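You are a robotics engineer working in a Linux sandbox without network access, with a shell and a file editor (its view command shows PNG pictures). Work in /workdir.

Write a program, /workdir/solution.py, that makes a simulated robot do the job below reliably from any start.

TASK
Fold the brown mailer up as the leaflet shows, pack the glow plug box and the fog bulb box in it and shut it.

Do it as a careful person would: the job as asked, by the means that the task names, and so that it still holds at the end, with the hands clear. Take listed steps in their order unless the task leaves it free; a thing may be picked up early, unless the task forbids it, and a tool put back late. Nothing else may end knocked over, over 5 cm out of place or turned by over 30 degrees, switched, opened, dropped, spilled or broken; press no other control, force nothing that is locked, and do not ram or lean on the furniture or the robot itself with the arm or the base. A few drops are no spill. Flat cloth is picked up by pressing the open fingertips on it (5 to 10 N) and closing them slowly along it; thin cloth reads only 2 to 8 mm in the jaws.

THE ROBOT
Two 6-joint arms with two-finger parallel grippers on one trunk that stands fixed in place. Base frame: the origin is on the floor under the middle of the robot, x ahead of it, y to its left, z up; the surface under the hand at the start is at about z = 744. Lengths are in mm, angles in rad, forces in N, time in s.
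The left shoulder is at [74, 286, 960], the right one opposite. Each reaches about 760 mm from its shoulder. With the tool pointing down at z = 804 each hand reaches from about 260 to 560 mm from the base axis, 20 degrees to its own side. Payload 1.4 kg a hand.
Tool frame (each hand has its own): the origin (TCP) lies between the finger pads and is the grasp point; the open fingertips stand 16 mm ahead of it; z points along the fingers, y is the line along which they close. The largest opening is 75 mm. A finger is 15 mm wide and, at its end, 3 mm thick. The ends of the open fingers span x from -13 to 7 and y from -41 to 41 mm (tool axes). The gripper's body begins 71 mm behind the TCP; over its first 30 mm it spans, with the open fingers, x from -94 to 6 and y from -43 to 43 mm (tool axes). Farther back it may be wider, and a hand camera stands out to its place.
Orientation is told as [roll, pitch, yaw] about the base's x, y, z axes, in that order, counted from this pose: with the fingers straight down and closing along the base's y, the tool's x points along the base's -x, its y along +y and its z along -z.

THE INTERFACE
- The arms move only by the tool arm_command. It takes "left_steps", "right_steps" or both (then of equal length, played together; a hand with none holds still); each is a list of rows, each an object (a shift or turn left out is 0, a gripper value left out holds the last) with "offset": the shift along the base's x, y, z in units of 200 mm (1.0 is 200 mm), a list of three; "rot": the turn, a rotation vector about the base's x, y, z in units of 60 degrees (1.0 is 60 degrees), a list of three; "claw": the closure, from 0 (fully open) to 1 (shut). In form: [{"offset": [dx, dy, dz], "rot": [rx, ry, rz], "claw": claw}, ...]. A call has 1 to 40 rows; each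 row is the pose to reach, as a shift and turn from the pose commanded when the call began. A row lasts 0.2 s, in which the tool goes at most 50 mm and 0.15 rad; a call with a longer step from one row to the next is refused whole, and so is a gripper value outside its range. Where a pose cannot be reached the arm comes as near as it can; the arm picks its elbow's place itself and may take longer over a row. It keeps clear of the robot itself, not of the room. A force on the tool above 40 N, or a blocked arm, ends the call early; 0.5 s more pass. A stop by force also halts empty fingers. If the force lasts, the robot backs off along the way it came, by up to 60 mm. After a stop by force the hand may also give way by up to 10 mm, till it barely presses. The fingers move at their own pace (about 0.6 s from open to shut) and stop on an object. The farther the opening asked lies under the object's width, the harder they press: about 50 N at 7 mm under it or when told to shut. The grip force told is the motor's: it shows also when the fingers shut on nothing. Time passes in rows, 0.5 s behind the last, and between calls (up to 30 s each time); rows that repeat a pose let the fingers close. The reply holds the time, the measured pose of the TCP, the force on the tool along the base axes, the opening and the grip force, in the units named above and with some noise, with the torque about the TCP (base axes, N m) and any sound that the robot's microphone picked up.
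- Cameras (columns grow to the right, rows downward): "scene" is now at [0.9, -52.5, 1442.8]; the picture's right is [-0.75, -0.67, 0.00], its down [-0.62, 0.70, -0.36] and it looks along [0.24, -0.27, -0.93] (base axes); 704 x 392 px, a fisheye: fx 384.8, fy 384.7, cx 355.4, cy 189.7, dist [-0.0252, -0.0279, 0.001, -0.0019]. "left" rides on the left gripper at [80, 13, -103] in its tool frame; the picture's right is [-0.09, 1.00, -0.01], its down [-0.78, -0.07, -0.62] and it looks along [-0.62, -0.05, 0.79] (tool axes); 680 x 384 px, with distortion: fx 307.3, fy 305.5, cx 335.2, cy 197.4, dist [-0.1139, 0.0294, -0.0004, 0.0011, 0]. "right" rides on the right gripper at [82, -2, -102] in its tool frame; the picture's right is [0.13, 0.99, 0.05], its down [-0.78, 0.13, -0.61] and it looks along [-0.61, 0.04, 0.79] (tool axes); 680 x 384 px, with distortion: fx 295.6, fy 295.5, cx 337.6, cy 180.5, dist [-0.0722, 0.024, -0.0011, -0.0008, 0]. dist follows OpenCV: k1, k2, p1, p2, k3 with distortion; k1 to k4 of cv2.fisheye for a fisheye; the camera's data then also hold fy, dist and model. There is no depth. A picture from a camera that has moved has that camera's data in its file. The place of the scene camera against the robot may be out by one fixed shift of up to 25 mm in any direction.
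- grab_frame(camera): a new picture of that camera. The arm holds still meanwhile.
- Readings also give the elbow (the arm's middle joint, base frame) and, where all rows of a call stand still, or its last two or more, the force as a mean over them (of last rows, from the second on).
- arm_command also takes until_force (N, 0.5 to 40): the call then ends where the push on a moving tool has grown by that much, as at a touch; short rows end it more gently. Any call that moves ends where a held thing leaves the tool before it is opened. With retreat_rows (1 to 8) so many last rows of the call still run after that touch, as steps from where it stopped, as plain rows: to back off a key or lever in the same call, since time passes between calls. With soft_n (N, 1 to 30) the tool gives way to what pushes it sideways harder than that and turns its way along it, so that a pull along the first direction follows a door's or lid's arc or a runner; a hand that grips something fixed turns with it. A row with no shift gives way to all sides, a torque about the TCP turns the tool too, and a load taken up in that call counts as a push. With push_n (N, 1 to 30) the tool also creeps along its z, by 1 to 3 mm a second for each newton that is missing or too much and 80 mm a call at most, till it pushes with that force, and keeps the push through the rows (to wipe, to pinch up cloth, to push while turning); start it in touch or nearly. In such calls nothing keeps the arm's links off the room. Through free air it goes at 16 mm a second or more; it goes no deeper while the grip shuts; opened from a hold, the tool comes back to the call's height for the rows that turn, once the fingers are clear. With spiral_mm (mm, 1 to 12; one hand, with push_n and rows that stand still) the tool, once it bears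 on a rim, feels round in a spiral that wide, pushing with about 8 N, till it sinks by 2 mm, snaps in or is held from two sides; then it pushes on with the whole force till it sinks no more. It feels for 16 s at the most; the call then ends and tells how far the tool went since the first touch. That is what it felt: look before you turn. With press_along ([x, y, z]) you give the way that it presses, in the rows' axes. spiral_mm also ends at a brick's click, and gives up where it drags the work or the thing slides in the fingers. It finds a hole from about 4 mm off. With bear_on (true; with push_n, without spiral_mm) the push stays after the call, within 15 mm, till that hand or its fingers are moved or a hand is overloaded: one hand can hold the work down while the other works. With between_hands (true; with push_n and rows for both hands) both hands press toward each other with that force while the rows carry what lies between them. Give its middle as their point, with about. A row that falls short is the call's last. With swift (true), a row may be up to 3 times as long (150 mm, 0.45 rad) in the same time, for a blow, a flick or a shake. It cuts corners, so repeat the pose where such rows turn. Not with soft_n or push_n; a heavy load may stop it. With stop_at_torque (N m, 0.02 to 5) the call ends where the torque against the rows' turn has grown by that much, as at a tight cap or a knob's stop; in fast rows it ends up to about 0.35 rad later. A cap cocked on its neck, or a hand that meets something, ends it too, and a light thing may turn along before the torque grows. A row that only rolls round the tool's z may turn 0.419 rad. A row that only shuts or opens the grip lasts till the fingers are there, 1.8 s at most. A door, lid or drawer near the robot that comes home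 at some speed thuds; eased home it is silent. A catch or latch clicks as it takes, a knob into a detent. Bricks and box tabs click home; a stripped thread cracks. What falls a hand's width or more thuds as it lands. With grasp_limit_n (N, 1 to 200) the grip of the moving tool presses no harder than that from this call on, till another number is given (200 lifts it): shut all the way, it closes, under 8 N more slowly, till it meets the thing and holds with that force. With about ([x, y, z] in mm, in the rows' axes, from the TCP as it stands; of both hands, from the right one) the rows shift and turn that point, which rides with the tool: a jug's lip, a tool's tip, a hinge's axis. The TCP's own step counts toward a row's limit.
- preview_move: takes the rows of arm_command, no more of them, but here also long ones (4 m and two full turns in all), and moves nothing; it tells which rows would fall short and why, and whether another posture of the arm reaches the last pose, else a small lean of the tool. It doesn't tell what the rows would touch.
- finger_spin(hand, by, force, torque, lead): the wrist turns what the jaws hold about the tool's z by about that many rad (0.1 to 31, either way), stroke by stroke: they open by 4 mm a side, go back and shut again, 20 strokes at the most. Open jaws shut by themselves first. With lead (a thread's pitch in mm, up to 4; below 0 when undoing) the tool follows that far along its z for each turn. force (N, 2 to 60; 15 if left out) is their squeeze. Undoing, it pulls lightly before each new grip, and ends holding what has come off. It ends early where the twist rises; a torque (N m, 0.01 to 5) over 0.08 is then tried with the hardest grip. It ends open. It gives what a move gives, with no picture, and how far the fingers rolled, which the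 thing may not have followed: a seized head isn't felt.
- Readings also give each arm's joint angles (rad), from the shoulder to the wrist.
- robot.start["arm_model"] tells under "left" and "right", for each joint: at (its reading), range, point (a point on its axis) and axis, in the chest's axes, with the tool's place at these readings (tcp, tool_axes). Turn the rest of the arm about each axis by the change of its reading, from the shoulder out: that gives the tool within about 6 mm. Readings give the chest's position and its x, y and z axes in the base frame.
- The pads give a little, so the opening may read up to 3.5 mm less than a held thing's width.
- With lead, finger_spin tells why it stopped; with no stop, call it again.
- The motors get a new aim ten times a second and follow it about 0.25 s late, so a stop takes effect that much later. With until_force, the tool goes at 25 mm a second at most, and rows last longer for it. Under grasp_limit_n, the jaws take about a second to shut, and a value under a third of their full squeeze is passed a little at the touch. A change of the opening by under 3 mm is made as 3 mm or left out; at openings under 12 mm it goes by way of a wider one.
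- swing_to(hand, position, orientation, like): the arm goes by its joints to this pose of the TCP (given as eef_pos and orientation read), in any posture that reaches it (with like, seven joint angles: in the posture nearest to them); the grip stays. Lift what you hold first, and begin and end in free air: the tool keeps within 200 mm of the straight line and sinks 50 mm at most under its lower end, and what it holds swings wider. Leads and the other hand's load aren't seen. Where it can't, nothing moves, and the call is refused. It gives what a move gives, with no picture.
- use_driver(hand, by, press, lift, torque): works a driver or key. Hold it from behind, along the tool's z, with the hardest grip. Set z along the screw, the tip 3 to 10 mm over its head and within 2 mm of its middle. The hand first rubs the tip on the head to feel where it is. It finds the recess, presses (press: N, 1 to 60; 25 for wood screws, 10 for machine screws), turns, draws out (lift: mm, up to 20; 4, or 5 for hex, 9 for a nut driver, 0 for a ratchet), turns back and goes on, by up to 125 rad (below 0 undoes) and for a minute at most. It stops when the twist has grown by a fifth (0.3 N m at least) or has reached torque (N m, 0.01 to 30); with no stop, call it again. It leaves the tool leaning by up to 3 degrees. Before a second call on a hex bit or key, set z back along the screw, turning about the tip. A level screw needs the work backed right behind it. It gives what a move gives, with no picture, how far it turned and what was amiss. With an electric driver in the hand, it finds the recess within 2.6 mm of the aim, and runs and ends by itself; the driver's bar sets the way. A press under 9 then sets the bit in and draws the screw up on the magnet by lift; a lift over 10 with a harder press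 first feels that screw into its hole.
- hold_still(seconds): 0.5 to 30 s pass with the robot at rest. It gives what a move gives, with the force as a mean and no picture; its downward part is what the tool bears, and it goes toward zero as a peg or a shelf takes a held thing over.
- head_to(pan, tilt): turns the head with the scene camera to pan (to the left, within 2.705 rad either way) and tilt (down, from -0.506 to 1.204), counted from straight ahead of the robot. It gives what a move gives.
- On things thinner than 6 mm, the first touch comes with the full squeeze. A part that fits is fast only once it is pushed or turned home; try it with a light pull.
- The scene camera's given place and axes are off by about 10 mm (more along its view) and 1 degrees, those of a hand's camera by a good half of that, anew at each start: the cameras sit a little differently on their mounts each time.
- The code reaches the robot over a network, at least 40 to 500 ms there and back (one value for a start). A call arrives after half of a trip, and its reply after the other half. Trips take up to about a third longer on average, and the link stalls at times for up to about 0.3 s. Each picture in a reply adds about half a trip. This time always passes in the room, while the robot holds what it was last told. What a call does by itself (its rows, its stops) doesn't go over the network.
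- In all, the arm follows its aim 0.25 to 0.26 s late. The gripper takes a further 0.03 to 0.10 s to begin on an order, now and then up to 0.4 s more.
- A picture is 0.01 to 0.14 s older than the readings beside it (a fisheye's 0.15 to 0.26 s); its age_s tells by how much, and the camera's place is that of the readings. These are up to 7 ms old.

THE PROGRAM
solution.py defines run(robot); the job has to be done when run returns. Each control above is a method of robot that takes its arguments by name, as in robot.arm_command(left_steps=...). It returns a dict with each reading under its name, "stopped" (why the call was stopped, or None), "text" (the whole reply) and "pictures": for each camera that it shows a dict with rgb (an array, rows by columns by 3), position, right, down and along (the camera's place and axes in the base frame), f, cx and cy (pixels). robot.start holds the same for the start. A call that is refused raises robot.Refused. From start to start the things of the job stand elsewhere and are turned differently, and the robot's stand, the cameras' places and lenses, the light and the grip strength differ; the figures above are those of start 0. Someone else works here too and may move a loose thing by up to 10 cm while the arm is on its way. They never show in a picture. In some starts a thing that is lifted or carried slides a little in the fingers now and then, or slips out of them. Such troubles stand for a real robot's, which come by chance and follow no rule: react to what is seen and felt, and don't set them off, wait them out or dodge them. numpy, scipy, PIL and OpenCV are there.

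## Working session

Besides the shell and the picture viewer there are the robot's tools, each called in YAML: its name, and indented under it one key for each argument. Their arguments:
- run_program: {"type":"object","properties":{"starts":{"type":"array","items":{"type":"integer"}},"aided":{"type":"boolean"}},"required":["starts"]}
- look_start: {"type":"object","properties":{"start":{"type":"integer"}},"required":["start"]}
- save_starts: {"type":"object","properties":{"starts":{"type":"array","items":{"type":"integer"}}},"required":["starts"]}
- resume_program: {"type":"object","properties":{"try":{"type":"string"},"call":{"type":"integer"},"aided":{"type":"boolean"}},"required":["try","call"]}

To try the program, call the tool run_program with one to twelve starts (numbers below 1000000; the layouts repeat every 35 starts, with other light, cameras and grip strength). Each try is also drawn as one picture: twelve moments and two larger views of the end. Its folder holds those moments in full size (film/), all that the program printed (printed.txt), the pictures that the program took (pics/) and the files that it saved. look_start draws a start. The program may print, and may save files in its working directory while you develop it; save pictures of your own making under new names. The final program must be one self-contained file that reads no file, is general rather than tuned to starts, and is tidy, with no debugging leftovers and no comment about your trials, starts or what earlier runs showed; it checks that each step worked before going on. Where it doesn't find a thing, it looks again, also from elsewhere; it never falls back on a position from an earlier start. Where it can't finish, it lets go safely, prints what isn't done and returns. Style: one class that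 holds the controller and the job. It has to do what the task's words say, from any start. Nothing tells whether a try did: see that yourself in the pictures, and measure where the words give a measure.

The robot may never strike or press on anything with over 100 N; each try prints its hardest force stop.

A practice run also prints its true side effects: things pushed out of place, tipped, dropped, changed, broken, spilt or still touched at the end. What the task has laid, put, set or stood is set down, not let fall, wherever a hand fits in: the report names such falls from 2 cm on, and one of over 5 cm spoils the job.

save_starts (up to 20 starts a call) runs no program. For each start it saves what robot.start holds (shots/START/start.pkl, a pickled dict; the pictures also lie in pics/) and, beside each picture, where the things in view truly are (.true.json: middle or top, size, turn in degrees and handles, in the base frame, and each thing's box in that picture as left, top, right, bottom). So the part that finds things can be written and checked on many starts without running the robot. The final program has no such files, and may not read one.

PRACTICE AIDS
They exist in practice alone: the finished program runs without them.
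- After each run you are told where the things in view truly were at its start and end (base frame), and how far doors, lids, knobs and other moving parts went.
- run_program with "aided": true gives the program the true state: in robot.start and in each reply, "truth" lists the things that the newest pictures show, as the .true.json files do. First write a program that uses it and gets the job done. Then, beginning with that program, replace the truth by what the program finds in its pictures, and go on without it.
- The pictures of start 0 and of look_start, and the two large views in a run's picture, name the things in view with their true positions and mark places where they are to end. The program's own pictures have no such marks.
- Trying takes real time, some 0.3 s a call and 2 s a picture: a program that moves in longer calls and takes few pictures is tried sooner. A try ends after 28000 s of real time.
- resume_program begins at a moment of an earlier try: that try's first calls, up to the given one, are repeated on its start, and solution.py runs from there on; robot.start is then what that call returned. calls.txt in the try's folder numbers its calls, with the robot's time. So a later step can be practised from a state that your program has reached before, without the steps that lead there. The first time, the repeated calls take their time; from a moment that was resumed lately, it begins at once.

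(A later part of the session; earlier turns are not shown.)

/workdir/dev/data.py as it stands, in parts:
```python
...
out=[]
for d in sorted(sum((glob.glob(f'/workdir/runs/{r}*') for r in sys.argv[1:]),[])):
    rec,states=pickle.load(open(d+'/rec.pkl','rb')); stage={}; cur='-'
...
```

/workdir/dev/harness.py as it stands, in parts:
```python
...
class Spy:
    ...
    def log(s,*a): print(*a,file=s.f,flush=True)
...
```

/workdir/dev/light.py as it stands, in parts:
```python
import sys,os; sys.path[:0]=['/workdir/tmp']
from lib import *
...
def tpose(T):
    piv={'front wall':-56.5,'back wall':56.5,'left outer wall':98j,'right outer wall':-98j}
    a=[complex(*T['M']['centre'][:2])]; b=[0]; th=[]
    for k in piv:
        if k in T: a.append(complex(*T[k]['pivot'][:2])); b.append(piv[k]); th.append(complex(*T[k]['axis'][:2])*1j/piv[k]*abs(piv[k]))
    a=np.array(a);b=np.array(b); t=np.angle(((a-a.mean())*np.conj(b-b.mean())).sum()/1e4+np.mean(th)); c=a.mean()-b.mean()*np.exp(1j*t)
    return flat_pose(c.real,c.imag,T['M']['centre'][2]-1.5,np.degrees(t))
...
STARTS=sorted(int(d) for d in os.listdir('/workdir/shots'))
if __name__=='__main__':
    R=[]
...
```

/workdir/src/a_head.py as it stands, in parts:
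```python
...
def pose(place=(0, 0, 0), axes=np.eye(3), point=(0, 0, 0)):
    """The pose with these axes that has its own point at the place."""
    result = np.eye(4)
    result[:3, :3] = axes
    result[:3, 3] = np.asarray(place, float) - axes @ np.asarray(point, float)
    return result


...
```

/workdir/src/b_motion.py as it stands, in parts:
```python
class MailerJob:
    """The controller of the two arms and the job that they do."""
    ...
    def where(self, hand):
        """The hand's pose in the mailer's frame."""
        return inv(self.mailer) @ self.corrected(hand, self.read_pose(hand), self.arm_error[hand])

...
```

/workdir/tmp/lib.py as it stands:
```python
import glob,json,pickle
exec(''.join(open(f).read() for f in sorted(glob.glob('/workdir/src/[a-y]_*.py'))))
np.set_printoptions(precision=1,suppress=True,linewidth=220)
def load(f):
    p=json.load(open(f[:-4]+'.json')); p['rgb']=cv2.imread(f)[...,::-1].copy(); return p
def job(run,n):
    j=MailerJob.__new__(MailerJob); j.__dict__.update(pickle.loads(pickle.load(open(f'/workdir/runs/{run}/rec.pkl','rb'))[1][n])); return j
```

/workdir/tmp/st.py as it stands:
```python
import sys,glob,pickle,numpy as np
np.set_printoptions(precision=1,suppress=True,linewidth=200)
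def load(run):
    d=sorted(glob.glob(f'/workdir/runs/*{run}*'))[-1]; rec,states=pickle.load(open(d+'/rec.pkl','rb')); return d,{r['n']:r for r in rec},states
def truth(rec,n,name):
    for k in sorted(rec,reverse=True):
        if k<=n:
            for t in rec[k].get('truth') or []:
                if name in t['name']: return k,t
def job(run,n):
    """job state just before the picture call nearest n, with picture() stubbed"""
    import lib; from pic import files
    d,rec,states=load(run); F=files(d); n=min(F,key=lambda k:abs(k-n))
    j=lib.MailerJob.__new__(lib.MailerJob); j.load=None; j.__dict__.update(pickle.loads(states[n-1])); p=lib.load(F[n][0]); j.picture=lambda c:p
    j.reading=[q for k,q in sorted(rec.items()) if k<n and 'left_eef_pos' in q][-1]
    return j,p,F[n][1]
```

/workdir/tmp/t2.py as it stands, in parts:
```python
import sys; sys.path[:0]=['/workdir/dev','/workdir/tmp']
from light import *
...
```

run_program:
  starts: [40,47,48,51,54,55,56,58,59,60]
  aided: true

```text
start 40: the program ran to its end; ended at 1451 s after 513 calls; force stops 1, the hardest at 43 N; side effects: none; picture: runs/095_start40/film.png
truly, at the start (base frame, mm): brown mailer middle [391.0, -142.0, 748.0], turned 179.0 degrees; glow plug box middle [214.0, -415.0, 759.0], turned -144.0 degrees; brown mailer inside top [391.0, -146.0, 749.0], turned 179.0 degrees; fog bulb box middle [615.0, 74.0, 760.0], turned -71.0 degrees; brown mailer right lid wing middle [282.0, -306.0, 748.0], turned to 0.0 degrees (shut 90.0, open 0.0); brown mailer lid middle [388.0, -307.0, 748.0], turned to -0.0 degrees (shut 90.0, open 0.0); brown mailer right back ear middle [270.0, -222.0, 748.0], turned to 0.0 degrees (shut 90.0, open 0.0); brown mailer tuck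 flap middle [387.0, -385.0, 748.0], turned to -0.0 degrees (shut 90.0, open 0.0); brown mailer back wall middle [390.0, -225.0, 748.0], turned to -0.0 degrees (shut 90.0, open 0.0); brown mailer right outer wall middle [266.0, -140.0, 748.0], turned to -0.0 degrees (shut 90.0, open 0.0); brown mailer right wall top middle [236.0, -140.0, 748.0], turned to -0.0 degrees (shut 90.0, open 0.0); brown mailer left lid wing middle [495.0, -310.0, 748.0], turned to 0.0 degrees (shut 90.0, open 0.0); brown mailer right inner wall middle [207.0, -139.0, 748.0], turned to -0.0 degrees (shut 90.0, open 0.0); brown mailer left back ear middle [509.0, -226.0, 748.0], turned to 0.0 degrees (shut 90.0, open 0.0); brown mailer right front ear middle [273.0, -59.0, 748.0], turned to -0.0 degrees (shut 90.0, open 0.0); brown mailer front wall middle [393.0, -60.0, 748.0], turned to 0.0 degrees (shut 90.0, open 0.0)
truly, at the end (base frame, mm): brown mailer middle [425.0, -11.0, 748.0], turned -92.0 degrees; glow plug box middle [363.0, -390.0, 759.0], turned -179.0 degrees; brown mailer inside top [429.0, -11.0, 749.0], turned -92.0 degrees; fog bulb box middle [423.0, 394.0, 760.0], turned 0.0 degrees; brown mailer right inner wall middle [418.0, -182.0, 794.0], turned to 0.2 degrees (shut 90.0, open 0.0); brown mailer right wall top middle [419.0, -157.0, 778.0], turned to 0.2 degrees (shut 90.0, open 0.0); brown mailer right front ear middle [370.0, -104.0, 783.0], turned to 90.5 degrees (shut 90.0, open 0.0); brown mailer right outer wall middle [420.0, -132.0, 762.0], turned to 32.6 degrees (shut 90.0, open 0.0); brown mailer left wall top middle [431.0, 120.0, 793.0], turned to 32.8 degrees (shut 90.0, open 0.0); brown mailer left front ear middle [378.0, 88.0, 783.0], turned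 to 84.2 degrees (shut 90.0, open 0.0); brown mailer left inner wall middle [430.0, 97.0, 808.0], turned to 68.7 degrees (shut 90.0, open 0.0); brown mailer left outer wall middle [430.0, 103.0, 769.0], turned to 52.3 degrees (shut 90.0, open 0.0); brown mailer right lid wing middle [515.0, -121.0, 850.0], turned to 0.1 degrees (shut 90.0, open 0.0); brown mailer right back ear middle [460.0, -107.0, 778.0], turned to 90.4 degrees (shut 90.0, open 0.0); brown mailer left back ear middle [467.0, 82.0, 778.0], turned to 89.1 degrees (shut 90.0, open 0.0); brown mailer left lid wing middle [524.0, 91.0, 849.0], turned to -0.6 degrees (shut 90.0, open 0.0)
truly, parts that move: brown mailer right lid wing turns from 90 (shut) to 0 (open) degrees: 0 at the start, 0 to 0.1 on the way, 0.1 at the end; brown mailer lid turns from 90 (shut) to 0 (open) degrees: -0 at the start, -15.9 to 18.3 on the way, -13.7 at the end; brown mailer right back ear turns from 90 (shut) to 0 (open) degrees: 0 at the start, -3.6 to 172 on the way, 90.4 at the end; brown mailer tuck flap turns from 90 (shut) to 0 (open) degrees: -0 at the start, -1.2 to 1.9 on the way, -1.2 at the end; brown mailer back wall turns from 90 (shut) to 0 (open) degrees: -0 at the start, -0.4 to 92.4 on the way, 76.8 at the end; brown mailer right outer wall turns from 90 (shut) to 0 (open) degrees: -0 at the start, -0.1 to 83.6 on the way, 32.6 at the end; brown mailer right wall top turns from 90 (shut) to 0 (open) degrees: -0 at the start, -0.2 to 6.2 on the way, 0.2 at the end; brown mailer left lid wing turns from 90 (shut) to 0 (open) degrees: 0 at the start, -0.7 to 0.4 on the way, -0.6 at the end
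Setback: the tabs of the left wall do not click home.
Setback: the tabs of the left wall do not click home.
Setback: the tabs of the left wall do not click home.
Setback: the tabs of the left wall do not click home.
Setback: the tabs of the left wall do not click home.

start 47: the program ran to its end; ended at 791 s after 338 calls; force stops 0; side effects: none; picture: runs/095_start47/film.png
truly, at the start (base frame, mm): brown mailer middle [364.0, 80.0, 749.0], turned -90.0 degrees; glow plug box middle [472.0, 490.0, 761.0], turned 23.0 degrees; brown mailer inside top [368.0, 80.0, 751.0], turned -90.0 degrees; fog bulb box middle [522.0, -243.0, 763.0], turned -119.0 degrees; brown mailer left front ear middle [283.0, 200.0, 749.0], turned to -0.0 degrees (shut 90.0, open 0.0); brown mailer left wall top middle [365.0, 235.0, 749.0], turned to 0.0 degrees (shut 90.0, open 0.0); brown mailer left outer wall middle [364.0, 205.0, 749.0], turned to -0.0 degrees (shut 90.0, open 0.0); brown mailer left inner wall middle [365.0, 264.0, 749.0], turned to 0.0 degrees (shut 90.0, open 0.0); brown mailer left back ear middle [446.0, 199.0, 749.0], turned to 0.0 degrees (shut 90.0, open 0.0); brown mailer front wall middle [281.0, 81.0, 749.0], turned to 0.0 degrees (shut 90.0, open 0.0); brown mailer back wall middle [447.0, 80.0, 749.0], turned to -0.0 degrees (shut 90.0, open 0.0); brown mailer left lid wing middle [530.0, 186.0, 749.0], turned to 0.0 degrees (shut 90.0, open 0.0); brown mailer lid middle [528.0, 79.0, 749.0], turned to -0.0 degrees (shut 90.0, open 0.0); brown mailer right front ear middle [281.0, -39.0, 749.0], turned to -0.0 degrees (shut 90.0, open 0.0); brown mailer right outer wall middle [363.0, -45.0, 749.0], turned to -0.0 degrees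 (shut 90.0, open 0.0); brown mailer right back ear middle [445.0, -40.0, 749.0], turned to 0.0 degrees (shut 90.0, open 0.0)
truly, at the end (base frame, mm): brown mailer left wall top middle [422.0, 103.0, 803.0], turned to 89.6 degrees (shut 90.0, open 0.0); brown mailer left outer wall middle [422.0, 106.0, 776.0], turned to 89.5 degrees (shut 90.0, open 0.0); brown mailer right wall top middle [425.0, -87.0, 803.0], turned to 89.4 degrees (shut 90.0, open 0.0); brown mailer left lid wing middle [422.0, 95.0, 781.0], turned to 88.8 degrees (shut 90.0, open 0.0); brown mailer right outer wall middle [425.0, -91.0, 776.0], turned to 89.5 degrees (shut 90.0, open 0.0); brown mailer right inner wall middle [425.0, -83.0, 777.0], turned to 89.9 degrees (shut 90.0, open 0.0); brown mailer right lid wing middle [425.0, -78.0, 781.0], turned to 93.6 degrees (shut 90.0, open 0.0)
truly, parts that move: brown mailer left front ear turns from 90 (shut) to 0 (open) degrees: -0 at the start, -0 to 172 on the way, 89.5 at the end; brown mailer left wall top turns from 90 (shut) to 0 (open) degrees: 0 at the start, 0 to 98.8 on the way, 89.6 at the end; brown mailer left outer wall turns from 90 (shut) to 0 (open) degrees: -0 at the start, -0 to 90.6 on the way, 89.5 at the end; brown mailer left inner wall turns from 90 (shut) to 0 (open) degrees: 0 at the start, 0 to 107.2 on the way, 89.6 at the end; brown mailer left back ear turns from 90 (shut) to 0 (open) degrees: 0 at the start, -1.3 to 172 on the way, 89.5 at the end; brown mailer front wall turns from 90 (shut) to 0 (open) degrees: 0 at the start, 0 to 92.4 on the way, 89.2 at the end; brown mailer back wall turns from 90 (shut) to 0 (open) degrees: -0 at the start, -0.6 to 91.5 on the way, 91.2 at the end; brown mailer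 left lid wing turns from 90 (shut) to 0 (open) degrees: 0 at the start, -0.4 to 172 on the way, 88.8 at the end

start 48: the program ran to its end; ended at 515 s after 218 calls; force stops 0; side effects: none; picture: runs/095_start48/film.png
truly, at the start (base frame, mm): brown mailer middle [372.0, 133.0, 740.0], turned -112.0 degrees; glow plug box middle [412.0, 588.0, 751.0], turned 84.0 degrees; brown mailer inside top [375.0, 131.0, 741.0], turned -112.0 degrees; fog bulb box middle [545.0, -161.0, 753.0], turned -115.0 degrees; brown mailer left front ear middle [339.0, 274.0, 740.0], turned to -0.0 degrees (shut 90.0, open 0.0); brown mailer front wall middle [295.0, 163.0, 740.0], turned to 0.0 degrees (shut 90.0, open 0.0); brown mailer left outer wall middle [417.0, 249.0, 740.0], turned to -0.0 degrees (shut 90.0, open 0.0); brown mailer left wall top middle [428.0, 277.0, 740.0], turned to 0.0 degrees (shut 90.0, open 0.0); brown mailer left inner wall middle [439.0, 304.0, 740.0], turned to 0.0 degrees (shut 90.0, open 0.0); brown mailer left back ear middle [491.0, 214.0, 740.0], turned to 0.0 degrees (shut 90.0, open 0.0); brown mailer right front ear middle [252.0, 51.0, 740.0], turned to -0.0 degrees (shut 90.0, open 0.0); brown mailer back wall middle [449.0, 102.0, 740.0], turned to -0.0 degrees (shut 90.0, open 0.0); brown mailer right outer wall middle [326.0, 16.0, 740.0], turned to -0.0 degrees (shut 90.0, open 0.0); brown mailer right wall top middle [315.0, -11.0, 740.0], turned to 0.0 degrees (shut 90.0, open 0.0); brown mailer left lid wing middle [565.0, 171.0, 740.0], turned to 0.0 degrees (shut 90.0, open 0.0); brown mailer right back ear middle [404.0, -9.0, 740.0], turned to 0.0 degrees (shut 90.0, open 0.0)
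truly, at the end (base frame, mm): brown mailer middle [439.0, 0.0, 740.0], turned -93.0 degrees; glow plug box middle [412.0, 588.0, 751.0], turned 84.0 degrees; brown mailer inside top [443.0, 0.0, 741.0], turned -93.0 degrees; fog bulb box middle [371.0, -387.0, 753.0], turned -179.0 degrees; brown mailer left inner wall middle [448.0, 168.0, 790.0], turned to 1.2 degrees (shut 90.0, open 0.0); brown mailer right inner wall middle [430.0, -183.0, 741.0], turned to 1.1 degrees (shut 90.0, open 0.0); brown mailer right front ear middle [376.0, -106.0, 772.0], turned to 52.0 degrees (shut 90.0, open 0.0); brown mailer right wall top middle [431.0, -154.0, 740.0], turned to 1.0 degrees (shut 90.0, open 0.0); brown mailer left wall top middle [447.0, 145.0, 772.0], turned to 1.2 degrees (shut 90.0, open 0.0); brown mailer left front ear middle [391.0, 98.0, 775.0], turned to 91.1 degrees (shut 90.0, open 0.0); brown mailer right outer wall middle [433.0, -124.0, 740.0], turned to 0.1 degrees (shut 90.0, open 0.0); brown mailer left outer wall middle [446.0, 120.0, 755.0], turned to 35.1 degrees (shut 90.0, open 0.0); brown mailer right lid wing middle [526.0, -110.0, 843.0], turned to 0.0 degrees (shut 90.0, open 0.0); brown mailer right back ear middle [499.0, -122.0, 763.0], turned to -1.2 degrees (shut 90.0, open 0.0)
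truly, parts that move: brown mailer left front ear turns from 90 (shut) to 0 (open) degrees: -0 at the start, -0 to 172 on the way, 91.1 at the end; brown mailer front wall turns from 90 (shut) to 0 (open) degrees: 0 at the start, 0 to 87.1 on the way, 50.2 at the end; brown mailer left outer wall turns from 90 (shut) to 0 (open) degrees: -0 at the start, -0 to 79 on the way, 35.1 at the end; brown mailer left wall top turns from 90 (shut) to 0 (open) degrees: 0 at the start, 0 to 6.4 on the way, 1.2 at the end; brown mailer left inner wall turns from 90 (shut) to 0 (open) degrees: 0 at the start, 0 to 5.4 on the way, 1.2 at the end; brown mailer left back ear turns from 90 (shut) to 0 (open) degrees: 0 at the start, -1.3 to 172 on the way, 89.4 at the end; brown mailer right front ear turns from 90 (shut) to 0 (open) degrees: -0 at the start, -0 to 90.5 on the way, 52 at the end; brown mailer back wall turns from 90 (shut) to 0 (open) degrees: -0 at the start, -0.5 to 79.6 on the way, 69.8 at the end
Setback: the mailer is not seen as it should be.
Setback: the mailer is not seen as it should be.
Setback: the mailer is not seen as it should be.
Setback: the mailer is not seen as it should be.
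Setback: the mailer is not seen as it should be.

start 51: the program ran to its end; ended at 829 s after 357 calls; force stops 1, the hardest at 40 N; side effects: none; picture: runs/095_start51/film.png
truly, at the start (base frame, mm): brown mailer middle [426.0, -49.0, 737.0], turned -98.0 degrees; glow plug box middle [521.0, 287.0, 750.0], turned -20.0 degrees; brown mailer inside top [430.0, -50.0, 739.0], turned -98.0 degrees; fog bulb box middle [460.0, -373.0, 751.0], turned 19.0 degrees; brown mailer left front ear middle [362.0, 81.0, 737.0], turned to -0.0 degrees (shut 90.0, open 0.0); brown mailer left wall top middle [448.0, 104.0, 737.0], turned to 0.0 degrees (shut 90.0, open 0.0); brown mailer left outer wall middle [444.0, 74.0, 737.0], turned to -0.0 degrees (shut 90.0, open 0.0); brown mailer left inner wall middle [452.0, 133.0, 737.0], turned to 0.0 degrees (shut 90.0, open 0.0); brown mailer front wall middle [344.0, -38.0, 737.0], turned to 0.0 degrees (shut 90.0, open 0.0); brown mailer left back ear middle [524.0, 57.0, 737.0], turned to 0.0 degrees (shut 90.0, open 0.0); brown mailer back wall middle [509.0, -61.0, 737.0], turned to -0.0 degrees (shut 90.0, open 0.0); brown mailer right front ear middle [328.0, -156.0, 737.0], turned to -0.0 degrees (shut 90.0, open 0.0); brown mailer left lid wing middle [605.0, 32.0, 737.0], turned to 0.0 degrees (shut 90.0, open 0.0); brown mailer right outer wall middle [408.0, -173.0, 737.0], turned to -0.0 degrees (shut 90.0, open 0.0); brown mailer right wall top middle [404.0, -203.0, 737.0], turned to 0.0 degrees (shut 90.0, open 0.0); brown mailer lid middle [589.0, -73.0, 737.0], turned to -0.0 degrees (shut 90.0, open 0.0)
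truly, at the end (base frame, mm): brown mailer right wall top middle [410.0, -103.0, 791.0], turned to 90.1 degrees (shut 90.0, open 0.0); brown mailer right outer wall middle [410.0, -106.0, 764.0], turned to 89.5 degrees (shut 90.0, open 0.0); brown mailer left wall top middle [397.0, 87.0, 791.0], turned to 90.4 degrees (shut 90.0, open 0.0); brown mailer right inner wall middle [410.0, -99.0, 764.0], turned to 89.1 degrees (shut 90.0, open 0.0); brown mailer right lid wing middle [409.0, -93.0, 769.0], turned to 93.5 degrees (shut 90.0, open 0.0); brown mailer left outer wall middle [397.0, 90.0, 764.0], turned to 89.5 degrees (shut 90.0, open 0.0); brown mailer left lid wing middle [398.0, 79.0, 769.0], turned to 88.8 degrees (shut 90.0, open 0.0)
truly, parts that move: brown mailer left front ear turns from 90 (shut) to 0 (open) degrees: -0 at the start, -0 to 172 on the way, 89.5 at the end; brown mailer left wall top turns from 90 (shut) to 0 (open) degrees: 0 at the start, 0 to 99.5 on the way, 90.4 at the end; brown mailer left outer wall turns from 90 (shut) to 0 (open) degrees: -0 at the start, -0 to 90.5 on the way, 89.5 at the end; brown mailer left inner wall turns from 90 (shut) to 0 (open) degrees: 0 at the start, -0.1 to 109.5 on the way, 88.8 at the end; brown mailer front wall turns from 90 (shut) to 0 (open) degrees: 0 at the start, 0 to 91.9 on the way, 89.3 at the end; brown mailer left back ear turns from 90 (shut) to 0 (open) degrees: 0 at the start, -1.3 to 172 on the way, 89.5 at the end; brown mailer back wall turns from 90 (shut) to 0 (open) degrees: -0 at the start, -0.6 to 91.5 on the way, 91.2 at the end; brown mailer right front ear turns from 90 (shut) to 0 (open) degrees: -0 at the start, -0 to 172 on the way, 89.5 at the end
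Setback: the mailer is not seen as it should be.

start 54: the program ran to its end; ended at 820 s after 344 calls; force stops 0; side effects: none; picture: runs/095_start54/film.png
truly, at the start (base frame, mm): brown mailer middle [379.0, 104.0, 746.0], turned -68.0 degrees; glow plug box middle [560.0, 350.0, 758.0], turned -36.0 degrees; brown mailer inside top [383.0, 106.0, 748.0], turned -68.0 degrees; fog bulb box middle [503.0, -117.0, 759.0], turned -47.0 degrees; brown mailer left inner wall middle [310.0, 274.0, 746.0], turned to 0.0 degrees (shut 90.0, open 0.0); brown mailer left wall top middle [321.0, 247.0, 746.0], turned to 0.0 degrees (shut 90.0, open 0.0); brown mailer left back ear middle [410.0, 246.0, 746.0], turned to 0.0 degrees (shut 90.0, open 0.0); brown mailer left outer wall middle [332.0, 220.0, 746.0], turned to -0.0 degrees (shut 90.0, open 0.0); brown mailer right front ear middle [349.0, -38.0, 746.0], turned to -0.0 degrees (shut 90.0, open 0.0); brown mailer right inner wall middle [449.0, -66.0, 746.0], turned to 0.0 degrees (shut 90.0, open 0.0); brown mailer left lid wing middle [493.0, 265.0, 746.0], turned to 0.0 degrees (shut 90.0, open 0.0); brown mailer left front ear middle [258.0, 184.0, 746.0], turned to -0.0 degrees (shut 90.0, open 0.0); brown mailer right wall top middle [438.0, -39.0, 746.0], turned to 0.0 degrees (shut 90.0, open 0.0)
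truly, at the end (base frame, mm): brown mailer middle [425.0, 1.0, 746.0], turned -88.0 degrees; brown mailer left wall top middle [422.0, 96.0, 800.0], turned to 82.7 degrees (shut 90.0, open 0.0); brown mailer right wall top middle [428.0, -94.0, 799.0], turned to 89.9 degrees (shut 90.0, open 0.0); brown mailer left outer wall middle [422.0, 99.0, 773.0], turned to 89.5 degrees (shut 90.0, open 0.0); brown mailer left inner wall middle [422.0, 92.0, 774.0], turned to 96.4 degrees (shut 90.0, open 0.0); brown mailer left lid wing middle [422.0, 88.0, 778.0], turned to 88.8 degrees (shut 90.0, open 0.0); brown mailer right outer wall middle [429.0, -98.0, 773.0], turned to 89.5 degrees (shut 90.0, open 0.0); brown mailer right inner wall middle [428.0, -90.0, 773.0], turned to 89.4 degrees (shut 90.0, open 0.0); brown mailer right lid wing middle [428.0, -85.0, 778.0], turned to 93.7 degrees (shut 90.0, open 0.0)
truly, parts that move: brown mailer left inner wall turns from 90 (shut) to 0 (open) degrees: 0 at the start, 0 to 112.8 on the way, 96.4 at the end; brown mailer left wall top turns from 90 (shut) to 0 (open) degrees: 0 at the start, 0 to 86.4 on the way, 82.7 at the end; brown mailer left back ear turns from 90 (shut) to 0 (open) degrees: 0 at the start, -1.3 to 172 on the way, 89.5 at the end; brown mailer left outer wall turns from 90 (shut) to 0 (open) degrees: -0 at the start, -0 to 90.6 on the way, 89.5 at the end; brown mailer right front ear turns from 90 (shut) to 0 (open) degrees: -0 at the start, -0 to 172 on the way, 89.5 at the end; brown mailer right inner wall turns from 90 (shut) to 0 (open) degrees: 0 at the start, 0 to 110.5 on the way, 89.4 at the end; brown mailer left lid wing turns from 90 (shut) to 0 (open) degrees: 0 at the start, 0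 to 172 on the way, 88.8 at the end; brown mailer left front ear turns from 90 (shut) to 0 (open) degrees: -0 at the start, -0 to 172 on the way, 90.6 at the end

start 55: the program ran to its end; ended at 1007 s after 413 calls; force stops 0; side effects: none; picture: runs/095_start55/film.png
truly, at the start (base frame, mm): brown mailer middle [431.0, 46.0, 736.0], turned -3.0 degrees; glow plug box middle [312.0, -133.0, 748.0], turned 84.0 degrees; brown mailer inside top [431.0, 50.0, 737.0], turned -3.0 degrees; fog bulb box middle [229.0, 276.0, 748.0], turned -4.0 degrees; brown mailer left front ear middle [307.0, -28.0, 736.0], turned to -0.0 degrees (shut 90.0, open 0.0); brown mailer left wall top middle [276.0, 55.0, 736.0], turned to 0.0 degrees (shut 90.0, open 0.0); brown mailer left outer wall middle [306.0, 53.0, 736.0], turned to -0.0 degrees (shut 90.0, open 0.0); brown mailer left inner wall middle [247.0, 57.0, 736.0], turned to 0.0 degrees (shut 90.0, open 0.0); brown mailer front wall middle [426.0, -36.0, 736.0], turned to 0.0 degrees (shut 90.0, open 0.0); brown mailer left back ear middle [316.0, 135.0, 736.0], turned to 0.0 degrees (shut 90.0, open 0.0); brown mailer left lid wing middle [334.0, 218.0, 736.0], turned to 0.0 degrees (shut 90.0, open 0.0); brown mailer back wall middle [436.0, 129.0, 736.0], turned to -0.0 degrees (shut 90.0, open 0.0); brown mailer lid middle [440.0, 210.0, 736.0], turned to -0.0 degrees (shut 90.0, open 0.0); brown mailer tuck flap middle [445.0, 288.0, 736.0], turned to -0.0 degrees (shut 90.0, open 0.0); brown mailer right front ear middle [545.0, -42.0, 736.0], turned to -0.0 degrees (shut 90.0, open 0.0); brown mailer right outer wall middle [556.0, 39.0, 736.0], turned to -0.0 degrees (shut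 90.0, open 0.0)
truly, at the end (base frame, mm): brown mailer middle [432.0, -4.0, 736.0], turned -88.0 degrees; brown mailer right wall top middle [434.0, -99.0, 789.0], turned to 88.7 degrees (shut 90.0, open 0.0); brown mailer left wall top middle [429.0, 91.0, 789.0], turned to 89.5 degrees (shut 90.0, open 0.0); brown mailer right outer wall middle [434.0, -103.0, 762.0], turned to 89.5 degrees (shut 90.0, open 0.0); brown mailer left outer wall middle [429.0, 94.0, 762.0], turned to 89.5 degrees (shut 90.0, open 0.0); brown mailer right inner wall middle [434.0, -96.0, 763.0], turned to 90.5 degrees (shut 90.0, open 0.0); brown mailer right lid wing middle [434.0, -92.0, 767.0], turned to 88.8 degrees (shut 90.0, open 0.0); brown mailer left lid wing middle [429.0, 83.0, 767.0], turned to 88.8 degrees (shut 90.0, open 0.0)
truly, parts that move: brown mailer left front ear turns from 90 (shut) to 0 (open) degrees: -0 at the start, -0 to 172 on the way, 89.5 at the end; brown mailer left wall top turns from 90 (shut) to 0 (open) degrees: 0 at the start, 0 to 97.7 on the way, 89.5 at the end; brown mailer left outer wall turns from 90 (shut) to 0 (open) degrees: -0 at the start, -0 to 90.5 on the way, 89.5 at the end; brown mailer left inner wall turns from 90 (shut) to 0 (open) degrees: 0 at the start, 0 to 109.9 on the way, 89.7 at the end; brown mailer front wall turns from 90 (shut) to 0 (open) degrees: 0 at the start, 0 to 92.1 on the way, 89.1 at the end; brown mailer left back ear turns from 90 (shut) to 0 (open) degrees: 0 at the start, -1.3 to 172 on the way, 89.5 at the end; brown mailer left lid wing turns from 90 (shut) to 0 (open) degrees: 0 at the start, -0.2 to 172 on the way, 88.8 at the end; brown mailer back wall turns from 90 (shut) to 0 (open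) degrees: -0 at the start, -0.6 to 91.5 on the way, 91.3 at the end

start 56: the program ran to its end; ended at 875 s after 369 calls; force stops 0; side effects: none; picture: runs/095_start56/film.png
truly, at the start (base frame, mm): brown mailer middle [407.0, -47.0, 751.0], turned 139.0 degrees; glow plug box middle [428.0, 212.0, 762.0], turned -118.0 degrees; brown mailer inside top [404.0, -50.0, 753.0], turned 139.0 degrees; fog bulb box middle [461.0, -366.0, 764.0], turned 66.0 degrees; brown mailer tuck flap middle [247.0, -229.0, 751.0], turned to -0.0 degrees (shut 90.0, open 0.0); brown mailer left lid wing middle [378.0, -241.0, 751.0], turned to 0.0 degrees (shut 90.0, open 0.0); brown mailer lid middle [299.0, -170.0, 751.0], turned to -0.0 degrees (shut 90.0, open 0.0); brown mailer right front ear middle [371.0, 94.0, 751.0], turned to -0.0 degrees (shut 90.0, open 0.0); brown mailer left back ear middle [443.0, -187.0, 751.0], turned to 0.0 degrees (shut 90.0, open 0.0); brown mailer right inner wall middle [268.0, 75.0, 751.0], turned to 0.0 degrees (shut 90.0, open 0.0)
truly, at the end (base frame, mm): brown mailer middle [431.0, 0.0, 751.0], turned -90.0 degrees; brown mailer right front ear middle [399.0, -95.0, 777.0], turned to 89.5 degrees (shut 90.0, open 0.0); brown mailer right wall top middle [431.0, -96.0, 805.0], turned to 87.4 degrees (shut 90.0, open 0.0); brown mailer left wall top middle [431.0, 95.0, 805.0], turned to 85.6 degrees (shut 90.0, open 0.0); brown mailer right outer wall middle [431.0, -99.0, 778.0], turned to 89.5 degrees (shut 90.0, open 0.0); brown mailer right inner wall middle [431.0, -92.0, 779.0], turned to 91.8 degrees (shut 90.0, open 0.0); brown mailer right lid wing middle [431.0, -88.0, 783.0],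 turned to 88.8 degrees (shut 90.0, open 0.0); brown mailer left outer wall middle [431.0, 98.0, 778.0], turned to 89.5 degrees (shut 90.0, open 0.0); brown mailer left inner wall middle [431.0, 91.0, 779.0], turned to 93.6 degrees (shut 90.0, open 0.0); brown mailer left lid wing middle [431.0, 87.0, 783.0], turned to 88.8 degrees (shut 90.0, open 0.0)
truly, parts that move: brown mailer tuck flap turns from 90 (shut) to 0 (open) degrees: -0 at the start, -1.5 to 127.5 on the way, 88.5 at the end; brown mailer left lid wing turns from 90 (shut) to 0 (open) degrees: 0 at the start, -0.1 to 172 on the way, 88.8 at the end; brown mailer lid turns from 90 (shut) to 0 (open) degrees: -0 at the start, -14.2 to 91 on the way, 91 at the end; brown mailer right front ear turns from 90 (shut) to 0 (open) degrees: -0 at the start, -0 to 172 on the way, 89.5 at the end; brown mailer left back ear turns from 90 (shut) to 0 (open) degrees: 0 at the start, -1.3 to 172 on the way, 89.5 at the end; brown mailer right inner wall turns from 90 (shut) to 0 (open) degrees: 0 at the start, 0 to 110.2 on the way, 91.8 at the end; brown mailer right lid wing turns from 90 (shut) to 0 (open) degrees: 0 at the start, -1.2 to 172 on the way, 88.8 at the end; brown mailer back wall turns from 90 (shut) to 0 (open) degrees: -0 at the start, -0.5 to 91.5 on the way, 91.4 at the end

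start 58: the program ran to its end; ended at 933 s after 368 calls; force stops 0; side effects: none; picture: runs/095_start58/film.png
truly, at the start (base frame, mm): brown mailer middle [496.0, 146.0, 746.0], turned 76.0 degrees; glow plug box middle [424.0, 425.0, 757.0], turned -119.0 degrees; brown mailer inside top [492.0, 147.0, 747.0], turned 76.0 degrees; fog bulb box middle [618.0, -119.0, 758.0], turned 165.0 degrees; brown mailer lid middle [336.0, 185.0, 746.0], turned to -0.0 degrees (shut 90.0, open 0.0); brown mailer tuck flap middle [261.0, 204.0, 746.0], turned to -0.0 degrees (shut 90.0, open 0.0); brown mailer right lid wing middle [361.0, 289.0, 746.0], turned to 0.0 degrees (shut 90.0, open 0.0); brown mailer back wall middle [415.0, 166.0, 746.0], turned to -0.0 degrees (shut 90.0, open 0.0); brown mailer right back ear middle [445.0, 282.0, 746.0], turned to 0.0 degrees (shut 90.0, open 0.0); brown mailer left lid wing middle [309.0, 83.0, 746.0], turned to 0.0 degrees (shut 90.0, open 0.0); brown mailer left back ear middle [388.0, 49.0, 746.0], turned to 0.0 degrees (shut 90.0, open 0.0); brown mailer right outer wall middle [526.0, 267.0, 746.0], turned to -0.0 degrees (shut 90.0, open 0.0); brown mailer right wall top middle [533.0, 296.0, 746.0], turned to 0.0 degrees (shut 90.0, open 0.0); brown mailer right inner wall middle [540.0, 325.0, 746.0], turned to 0.0 degrees (shut 90.0, open 0.0); brown mailer left outer wall middle [466.0, 24.0, 746.0], turned to -0.0 degrees (shut 90.0, open 0.0); brown mailer left wall top middle [459.0, -5.0, 746.0], turned to 0.0 degrees (shut 90.0, open 0.0)
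truly, at the end (base frame, mm): brown mailer right wall top middle [422.0, -95.0, 799.0], turned to 90.8 degrees (shut 90.0, open 0.0); brown mailer left wall top middle [424.0, 96.0, 799.0], turned to 85.9 degrees (shut 90.0, open 0.0); brown mailer right outer wall middle [422.0, -98.0, 773.0], turned to 89.5 degrees (shut 90.0, open 0.0); brown mailer left outer wall middle [424.0, 99.0, 773.0], turned to 89.5 degrees (shut 90.0, open 0.0); brown mailer right inner wall middle [422.0, -91.0, 773.0], turned to 88.4 degrees (shut 90.0, open 0.0); brown mailer left inner wall middle [424.0, 92.0, 773.0], turned to 93.3 degrees (shut 90.0, open 0.0); brown mailer left lid wing middle [424.0, 88.0, 777.0], turned to 88.8 degrees (shut 90.0, open 0.0)
truly, parts that move: brown mailer lid turns from 90 (shut) to 0 (open) degrees: -0 at the start, -11.4 to 91.1 on the way, 91.1 at the end; brown mailer tuck flap turns from 90 (shut) to 0 (open) degrees: -0 at the start, -1.2 to 124.9 on the way, 88.4 at the end; brown mailer right lid wing turns from 90 (shut) to 0 (open) degrees: 0 at the start, -1 to 172 on the way, 88.8 at the end; brown mailer back wall turns from 90 (shut) to 0 (open) degrees: -0 at the start, -0.7 to 91.5 on the way, 91.3 at the end; brown mailer right back ear turns from 90 (shut) to 0 (open) degrees: 0 at the start, -3.5 to 172 on the way, 89.5 at the end; brown mailer left lid wing turns from 90 (shut) to 0 (open) degrees: 0 at the start, -0.5 to 172 on the way, 88.8 at the end; brown mailer left back ear turns from 90 (shut) to 0 (open) degrees: 0 at the start, -1.6 to 172 on the way, 89.5 at the end; brown mailer right outer wall turns from 90 (shut) to 0 (open) degrees: -0 at the start, -0.1 to 90.5 on the way, 89.5 at the end

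start 59: the program ran to its end; ended at 882 s after 344 calls; force stops 0; side effects: none; picture: runs/095_start59/film.png
truly, at the start (base frame, mm): brown mailer middle [433.0, -140.0, 744.0], turned 17.0 degrees; glow plug box middle [579.0, 254.0, 757.0], turned -174.0 degrees; brown mailer inside top [432.0, -137.0, 746.0], turned 17.0 degrees; fog bulb box middle [450.0, -390.0, 757.0], turned 16.0 degrees; brown mailer left front ear middle [342.0, -254.0, 744.0], turned to -0.0 degrees (shut 90.0, open 0.0); brown mailer left inner wall middle [257.0, -194.0, 744.0], turned to -0.0 degrees (shut 90.0, open 0.0); brown mailer left wall top middle [285.0, -186.0, 744.0], turned to -0.0 degrees (shut 90.0, open 0.0); brown mailer tuck flap middle [362.0, 91.0, 744.0], turned to -0.0 degrees (shut 90.0, open 0.0); brown mailer left outer wall middle [313.0, -177.0, 744.0], turned to -0.0 degrees (shut 90.0, open 0.0); brown mailer front wall middle [457.0, -220.0, 744.0], turned to 0.0 degrees (shut 90.0, open 0.0)
truly, at the end (base frame, mm): brown mailer right wall top middle [437.0, -99.0, 797.0], turned to 88.7 degrees (shut 90.0, open 0.0); brown mailer left wall top middle [437.0, 92.0, 797.0], turned to 88.0 degrees (shut 90.0, open 0.0); brown mailer right outer wall middle [437.0, -102.0, 771.0], turned to 89.5 degrees (shut 90.0, open 0.0); brown mailer right inner wall middle [437.0, -95.0, 771.0], turned to 90.6 degrees (shut 90.0, open 0.0); brown mailer left outer wall middle [437.0, 95.0, 771.0], turned to 89.5 degrees (shut 90.0, open 0.0); brown mailer right lid wing middle [437.0, -89.0, 776.0], turned to 95.0 degrees (shut 90.0, open 0.0); brown mailer left lid wing middle [437.0, 84.0, 776.0], turned to 88.8 degrees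 (shut 90.0, open 0.0)
truly, parts that move: brown mailer left front ear turns from 90 (shut) to 0 (open) degrees: -0 at the start, -0 to 172 on the way, 89.5 at the end; brown mailer left inner wall turns from 90 (shut) to 0 (open) degrees: -0 at the start, -0 to 111.1 on the way, 91.2 at the end; brown mailer left wall top turns from 90 (shut) to 0 (open) degrees: -0 at the start, -0 to 98.5 on the way, 88 at the end; brown mailer tuck flap turns from 90 (shut) to 0 (open) degrees: -0 at the start, -1.5 to 128.7 on the way, 88.5 at the end; brown mailer left outer wall turns from 90 (shut) to 0 (open) degrees: -0 at the start, -0 to 90.5 on the way, 89.5 at the end; brown mailer front wall turns from 90 (shut) to 0 (open) degrees: 0 at the start, 0 to 91.7 on the way, 89.1 at the end; brown mailer left back ear turns from 90 (shut) to 0 (open) degrees: 0 at the start, -3 to 172 on the way, 89.5 at the end; brown mailer back wall turns from 90 (shut) to 0 (open) degrees: -0 at the start, -0.5 to 91.5 on the way, 91.3 at the end

start 60: the program ran to its end; ended at 1170 s after 423 calls; force stops 0; side effects: none; picture: runs/095_start60/film.png
truly, at the start (base frame, mm): brown mailer middle [363.0, 59.0, 735.0], turned -44.0 degrees; glow plug box middle [365.0, 366.0, 747.0], turned -4.0 degrees; brown mailer inside top [366.0, 62.0, 737.0], turned -44.0 degrees; fog bulb box middle [421.0, -236.0, 749.0], turned -159.0 degrees; brown mailer front wall middle [305.0, 0.0, 735.0], turned to 0.0 degrees (shut 90.0, open 0.0); brown mailer left front ear middle [220.0, 84.0, 735.0], turned to -0.0 degrees (shut 90.0, open 0.0); brown mailer right front ear middle [392.0, -83.0, 735.0], turned to -0.0 degrees (shut 90.0, open 0.0); brown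 mailer left back ear middle [334.0, 201.0, 735.0], turned to 0.0 degrees (shut 90.0, open 0.0); brown mailer left lid wing middle [402.0, 252.0, 735.0], turned to 0.0 degrees (shut 90.0, open 0.0); brown mailer left outer wall middle [273.0, 146.0, 735.0], turned to -0.0 degrees (shut 90.0, open 0.0); brown mailer right outer wall middle [452.0, -28.0, 735.0], turned to -0.0 degrees (shut 90.0, open 0.0); brown mailer left wall top middle [252.0, 167.0, 735.0], turned to 0.0 degrees (shut 90.0, open 0.0); brown mailer left inner wall middle [231.0, 187.0, 735.0], turned to 0.0 degrees (shut 90.0, open 0.0); brown mailer right wall top middle [474.0, -49.0, 735.0], turned to 0.0 degrees (shut 90.0, open 0.0); brown mailer back wall middle [421.0, 119.0, 735.0], turned to -0.0 degrees (shut 90.0, open 0.0); brown mailer right inner wall middle [495.0, -69.0, 735.0], turned to 0.0 degrees (shut 90.0, open 0.0)
truly, at the end (base frame, mm): brown mailer middle [419.0, -27.0, 735.0], turned -94.0 degrees; glow plug box middle [351.0, 385.0, 747.0], turned -1.0 degrees; brown mailer inside top [423.0, -27.0, 737.0], turned -94.0 degrees; fog bulb box middle [349.0, -397.0, 749.0], turned 179.0 degrees; brown mailer right inner wall middle [408.0, -196.0, 783.0], turned to 0.2 degrees (shut 90.0, open 0.0); brown mailer right wall top middle [410.0, -172.0, 767.0], turned to 0.2 degrees (shut 90.0, open 0.0); brown mailer right front ear middle [362.0, -118.0, 770.0], turned to 90.7 degrees (shut 90.0, open 0.0); brown mailer right outer wall middle [411.0, -147.0, 750.0], turned to 33.9 degrees (shut 90.0, open 0.0); brown mailer left wall top middle [428.0, 104.0, 781.0], turned to 34.0 degrees (shut 90.0, open 0.0); brown mailer left front ear middle [374.0, 74.0, 770.0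], turned to 83.7 degrees (shut 90.0, open 0.0); brown mailer right lid wing middle [502.0, -139.0, 839.0], turned to 0.0 degrees (shut 90.0, open 0.0); brown mailer left inner wall middle [426.0, 81.0, 796.0], turned to 67.8 degrees (shut 90.0, open 0.0); brown mailer right back ear middle [451.0, -124.0, 766.0], turned to 90.8 degrees (shut 90.0, open 0.0); brown mailer left outer wall middle [427.0, 88.0, 757.0], turned to 52.2 degrees (shut 90.0, open 0.0)
truly, parts that move: brown mailer front wall turns from 90 (shut) to 0 (open) degrees: 0 at the start, 0 to 92.4 on the way, 53.8 at the end; brown mailer left front ear turns from 90 (shut) to 0 (open) degrees: -0 at the start, -0 to 172 on the way, 83.7 at the end; brown mailer right front ear turns from 90 (shut) to 0 (open) degrees: -0 at the start, -0 to 172 on the way, 90.7 at the end; brown mailer left back ear turns from 90 (shut) to 0 (open) degrees: 0 at the start, -1.3 to 172 on the way, 89.2 at the end; brown mailer left lid wing turns from 90 (shut) to 0 (open) degrees: 0 at the start, -0.4 to 0.4 on the way, -0.4 at the end; brown mailer left outer wall turns from 90 (shut) to 0 (open) degrees: -0 at the start, -0 to 90.6 on the way, 52.2 at the end; brown mailer right outer wall turns from 90 (shut) to 0 (open) degrees: -0 at the start, -0.1 to 86.8 on the way, 33.9 at the end; brown mailer left wall top turns from 90 (shut) to 0 (open) degrees: 0 at the start, 0 to 70.8 on the way, 34 at the end
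Setback: the tabs of the left wall do not click home.
Setback: the tabs of the left wall do not click home.
Setback: the tabs of the left wall do not click home.
Setback: the tabs of the left wall do not click home.
Setback: the tabs of the left wall do not click home.
```

```bash
cd /workdir; for r in 40 60; do a=$(grep '^# 7' runs/095_start$r/log.txt | awk '{print $NF}'); E=2.5 python3 tmp/lg.py 095_start$r $((a+4)) $((a+36)) | cut -c1-150; echo; done
```

```text
290 l(-57 61 27)e(1 -4 2)F(-3 0 9) w2 M(2 -2 1|0/0) B=65 F=85 lbe=91 lfe=94 low=40 L=6 rbe=92 rfe=93
291 l(-57 61 27)e(-6 -5 2)F(-2 -1 10) w2 M(-5 -2 1|1/0) F=87
292 look (417 -3|2) u0.00 ERR(-4 1|1) front:87 back:70
293 l(-56 61 27)e(-0 -3 1)F(-0 0 14) w2 M(3 0 1|0/0) F=90
294 r(153 -63 147)e(2 2 3)
295 r(125 -63 161) B=80
296 r(125 -153 162)
297 look (417 -4|2) u0.00 ERR(-3 1|0) front:90 back:85
298 r(5 -95 56)e(-5 -0 -1) w28 row=39
299 r(7 -95 21)e(-3 0 -1) w28
300 r(10 -95 22) w28
301 r(10 -95 22) w3 rfe=91
302 r(-33 -108 -17)e(33 14 21)F(-3 -1 24) w3 B=92
303 r(-9 -100 -3)e(13 6 10)F(-6 -2 14) w2
304 look (418 -5|1) u0.00 back:96
305 l(-56 61 97)e(-8 -1 -7) w32 M(2 2 1|1/0)
306 l(-81 297 150)e(-8 -2 -4) w32
307 l(2 63 173)e(-9 -1 -6)
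308 l(26 63 177)e(-8 -2 -4) M(9 2 1|-2/0) L=-16
309 l(26 163 177)e(-12 -1 -3)
310 r(5 -93 8)F(-2 1 6) w2
311 r(5 -93 10) w2 M(7 3 2|-1/0)
312 r(5 -93 12) w2 M(5 2 2|-1/0)
313 r(5 -93 13)e(1 -0 -3) w2
314 r(5 -93 14)e(-1 -1 -3) w2 M(3 1 2|-0/1)
315 look (419 -8|1) u0.00 back:91 lid:-14
316 l(-7 176 27)e(-8 0 -5) M(1 4 2|0/1)
317 l(-7 100 84)e(-8 3 -7) M(-1 4 2|1/1) liw=2 low=90 lwt=3
318 l(-10 85 31)e(-3 -3 -2) w38 M(-1 2 1|1/0) liw=70 lwt=68 rbe=90
319 l(-7 95 16)e(-3 -1 -5) w8 lfe=90 liw=115 lwt=65 rbe=92
320 r(-7 -212 127) w28 M(-4 -2 1|0/1)
321 l(-20 104 1)e(9 -30 4)F(-2 7 25) w16 M(5 -27 1|2/0) liw=112 lwt=68 row=32
322 l(-7 95 16)e(-8 0 -5) w9 M(-8 1 2|-1/0) B=81 F=81 liw=121 lwt=58

204 l(-57 61 27) w2 M(-11 -10 2|-1/0) B=64 F=87 lbe=89 lfe=92 low=36 L=3 rbe=91 rfe=92
205 l(-57 61 27)e(8 -3 3) w2 M(-1 -11 4|0/1)
206 look (436 -4|1) u0.00 front:87
207 l(-56 61 27)e(2 -1 3) w2 M(-10 -10 2|-0/0) F=91 row=41
208 r(165 -63 138)e(-1 2 3)
209 r(123 -63 161)e(-0 -0 -3) B=80
210 r(123 -153 162)
211 look (437 -6|1) u0.00 front:90 back:82
212 r(5 -95 56)e(-2 1 -2) w28 M(-11 -7 2|-1/0)
213 r(7 -95 21) w28
214 r(9 -97 21) w28
215 r(9 -97 21) w3
216 r(-34 -108 -18)e(33 9 20)F(-6 -2 26) w3 B=92 rfe=90 row=36
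217 r(-10 -100 -4)e(14 3 11)F(-7 -3 14) w2
218 look (438 -6|1) u0.00 back:95
219 l(-57 61 97) w32
220 l(-103 298 150) w32
221 l(2 63 173)e(-3 0 -0)
222 l(26 63 177) M(-2 -7 3|-4/0) L=-16
223 l(26 163 177)
224 r(5 -96 8) w2 M(-4 -7 3|-3/0)
225 r(5 -96 10) w2
226 r(5 -96 12) w2 M(-7 -8 3|-2/1)
227 r(5 -96 14)e(-0 -2 -3) w2
228 look (443 -7|-0) u0.00 back:91 lid:-16
229 l(-8 176 27) M(-14 -8 4|-1/1)
230 l(-8 100 84)e(2 4 -2) liw=3 low=85 lwt=3
231 l(-10 85 31)e(5 -6 5) w38 lbe=91 liw=65 low=90 lwt=67
232 l(-7 95 16) w8 M(-17 -5 4|0/1) liw=114
233 r(-7 -212 127) w28 M(-19 -5 4|-1/1) row=31
234 l(-21 105 1)e(17 -33 7)F(-4 10 23) w15 M(-9 -34 2|0/0) liw=109 lwt=71
235 l(-7 95 16) w8 M(-18 -3 6|-1/0) B=81 F=81 liw=122 lwt=58 L=-14 row=33
236 l(-21 105 1)e(14 -25 9)F(-3 5 24) w17 M(-14 -27 2|-1/0) liw=115 lwt=65
```

```bash
cd /workdir && cat > tmp/roll.py <<'EOF'
# table of the first left roll in runs
import sys; sys.path[:0]=['/workdir/dev','/workdir/tmp']
from light import *
import st
from types import SimpleNamespace as NS
def TT(r): return {t['name'].replace('brown mailer','').strip() or 'M':t for t in r.get('truth') or []}
def rows(d,pat,offs,nth=0):
    L=[l for l in open(d+'/log.txt') if re.search(pat,l)]
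    if len(L)<=nth: return
    n0=int(L[nth].split()[0]); _,rec,states=st.load(d.split('/')[-1])
    for k in offs:
        j=MailerJob.__new__(MailerJob); j.__dict__.update(pickle.loads(states[n0+k])); j.reading=r=rec[n0+k]; T=TT(r)
        try: M=j.t2w@pose((0,0,-tpose(T)[2,3]))@tpose(T)
        except Exception: M=np.full((4,4),np.nan)
        yield k,j,r,T,M
if __name__=='__main__':
  import warnings; warnings.simplefilter('ignore')
  for d in sorted(sum((glob.glob(f'/workdir/runs/{r}*') for r in sys.argv[1:]),[])):
    o=[]
    for k,j,r,T,M in rows(d,r' l\(-1?\d 85 31\)',(0,1,2,3)):
        A=lambda n:'%4.1f'%T[n]['now'] if n in T else '  - '
        p=np.linalg.solve(np.nan_to_num(M) if np.isfinite(M).all() else j.mailer,j.mailer@j.where('left'))[:3,3]
        if k==0: o.append('B%s F%s e%s %s t%s'%tuple(map(A,('back wall','front wall','left back ear','left front ear','left wall top'))))
        if k==1: o.append('t%s w%.1f x%3.0f z%2.0f'%(A('left wall top'),r['left_gripper_width'],p[0],p[2]))
        if k==2: o.append('B%s F%s'%tuple(map(A,('back wall','front wall'))))
        if k==3: o.append('B%s F%s t%s i%s w%.0f z%2.0f c%d'%(*map(A,('back wall','front wall','left wall top','left inner wall')),r['left_gripper_width'],p[2],r['text'].count('click')))
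    if o: print(d[-11:].replace('start',''),' | '.join(o))
EOF
python3 tmp/roll.py 080 088 089 095
```

```text
089_44 B  -  F90.9 e91.0 91.3 t98.6 | t69.7 w8.4 x -1 z15 | B90.6 F90.3 | B90.8 F90.0 t88.7 i91.9 w15 z 9 c2
095_40 B91.6 F89.6 e91.1 94.0 t67.8 | t64.6 w8.4 x -8 z11 | B91.5 F89.2 | B91.4 F88.9 t67.8 i112.0 w16 z 6 c0
095_47 B  -  F91.1 e90.2 90.1 t98.8 | t70.4 w16.9 x -1 z11 | B88.4 F90.5 | B88.4 F90.0 t73.0 i107.2 w8 z14 c0
095_51 B  -  F91.4 e90.6 90.4 t99.5 | t70.8 w8.5 x -1 z15 | B90.1 F87.7 | B90.2 F86.8 t90.5 i90.1 w16 z 9 c2
095_54 B91.4 F91.6 e89.7   -  t69.2 | t67.5 w8.4 x -2 z13 | B91.2 F91.2 | B91.3 F90.9 t78.3 i102.0 w15 z 7 c0
095_55 B  -  F91.4 e89.7 92.3 t97.7 | t70.3 w8.6 x -1 z15 | B89.8 F89.9 | B89.9 F88.9 t89.1 i91.5 w16 z10 c2
095_60 B91.7 F91.2 e91.1   -  t66.7 | t66.1 w8.4 x -1 z14 | B91.5 F90.8 | B91.4 F90.4 t70.8 i109.3 w15 z 8 c0
```

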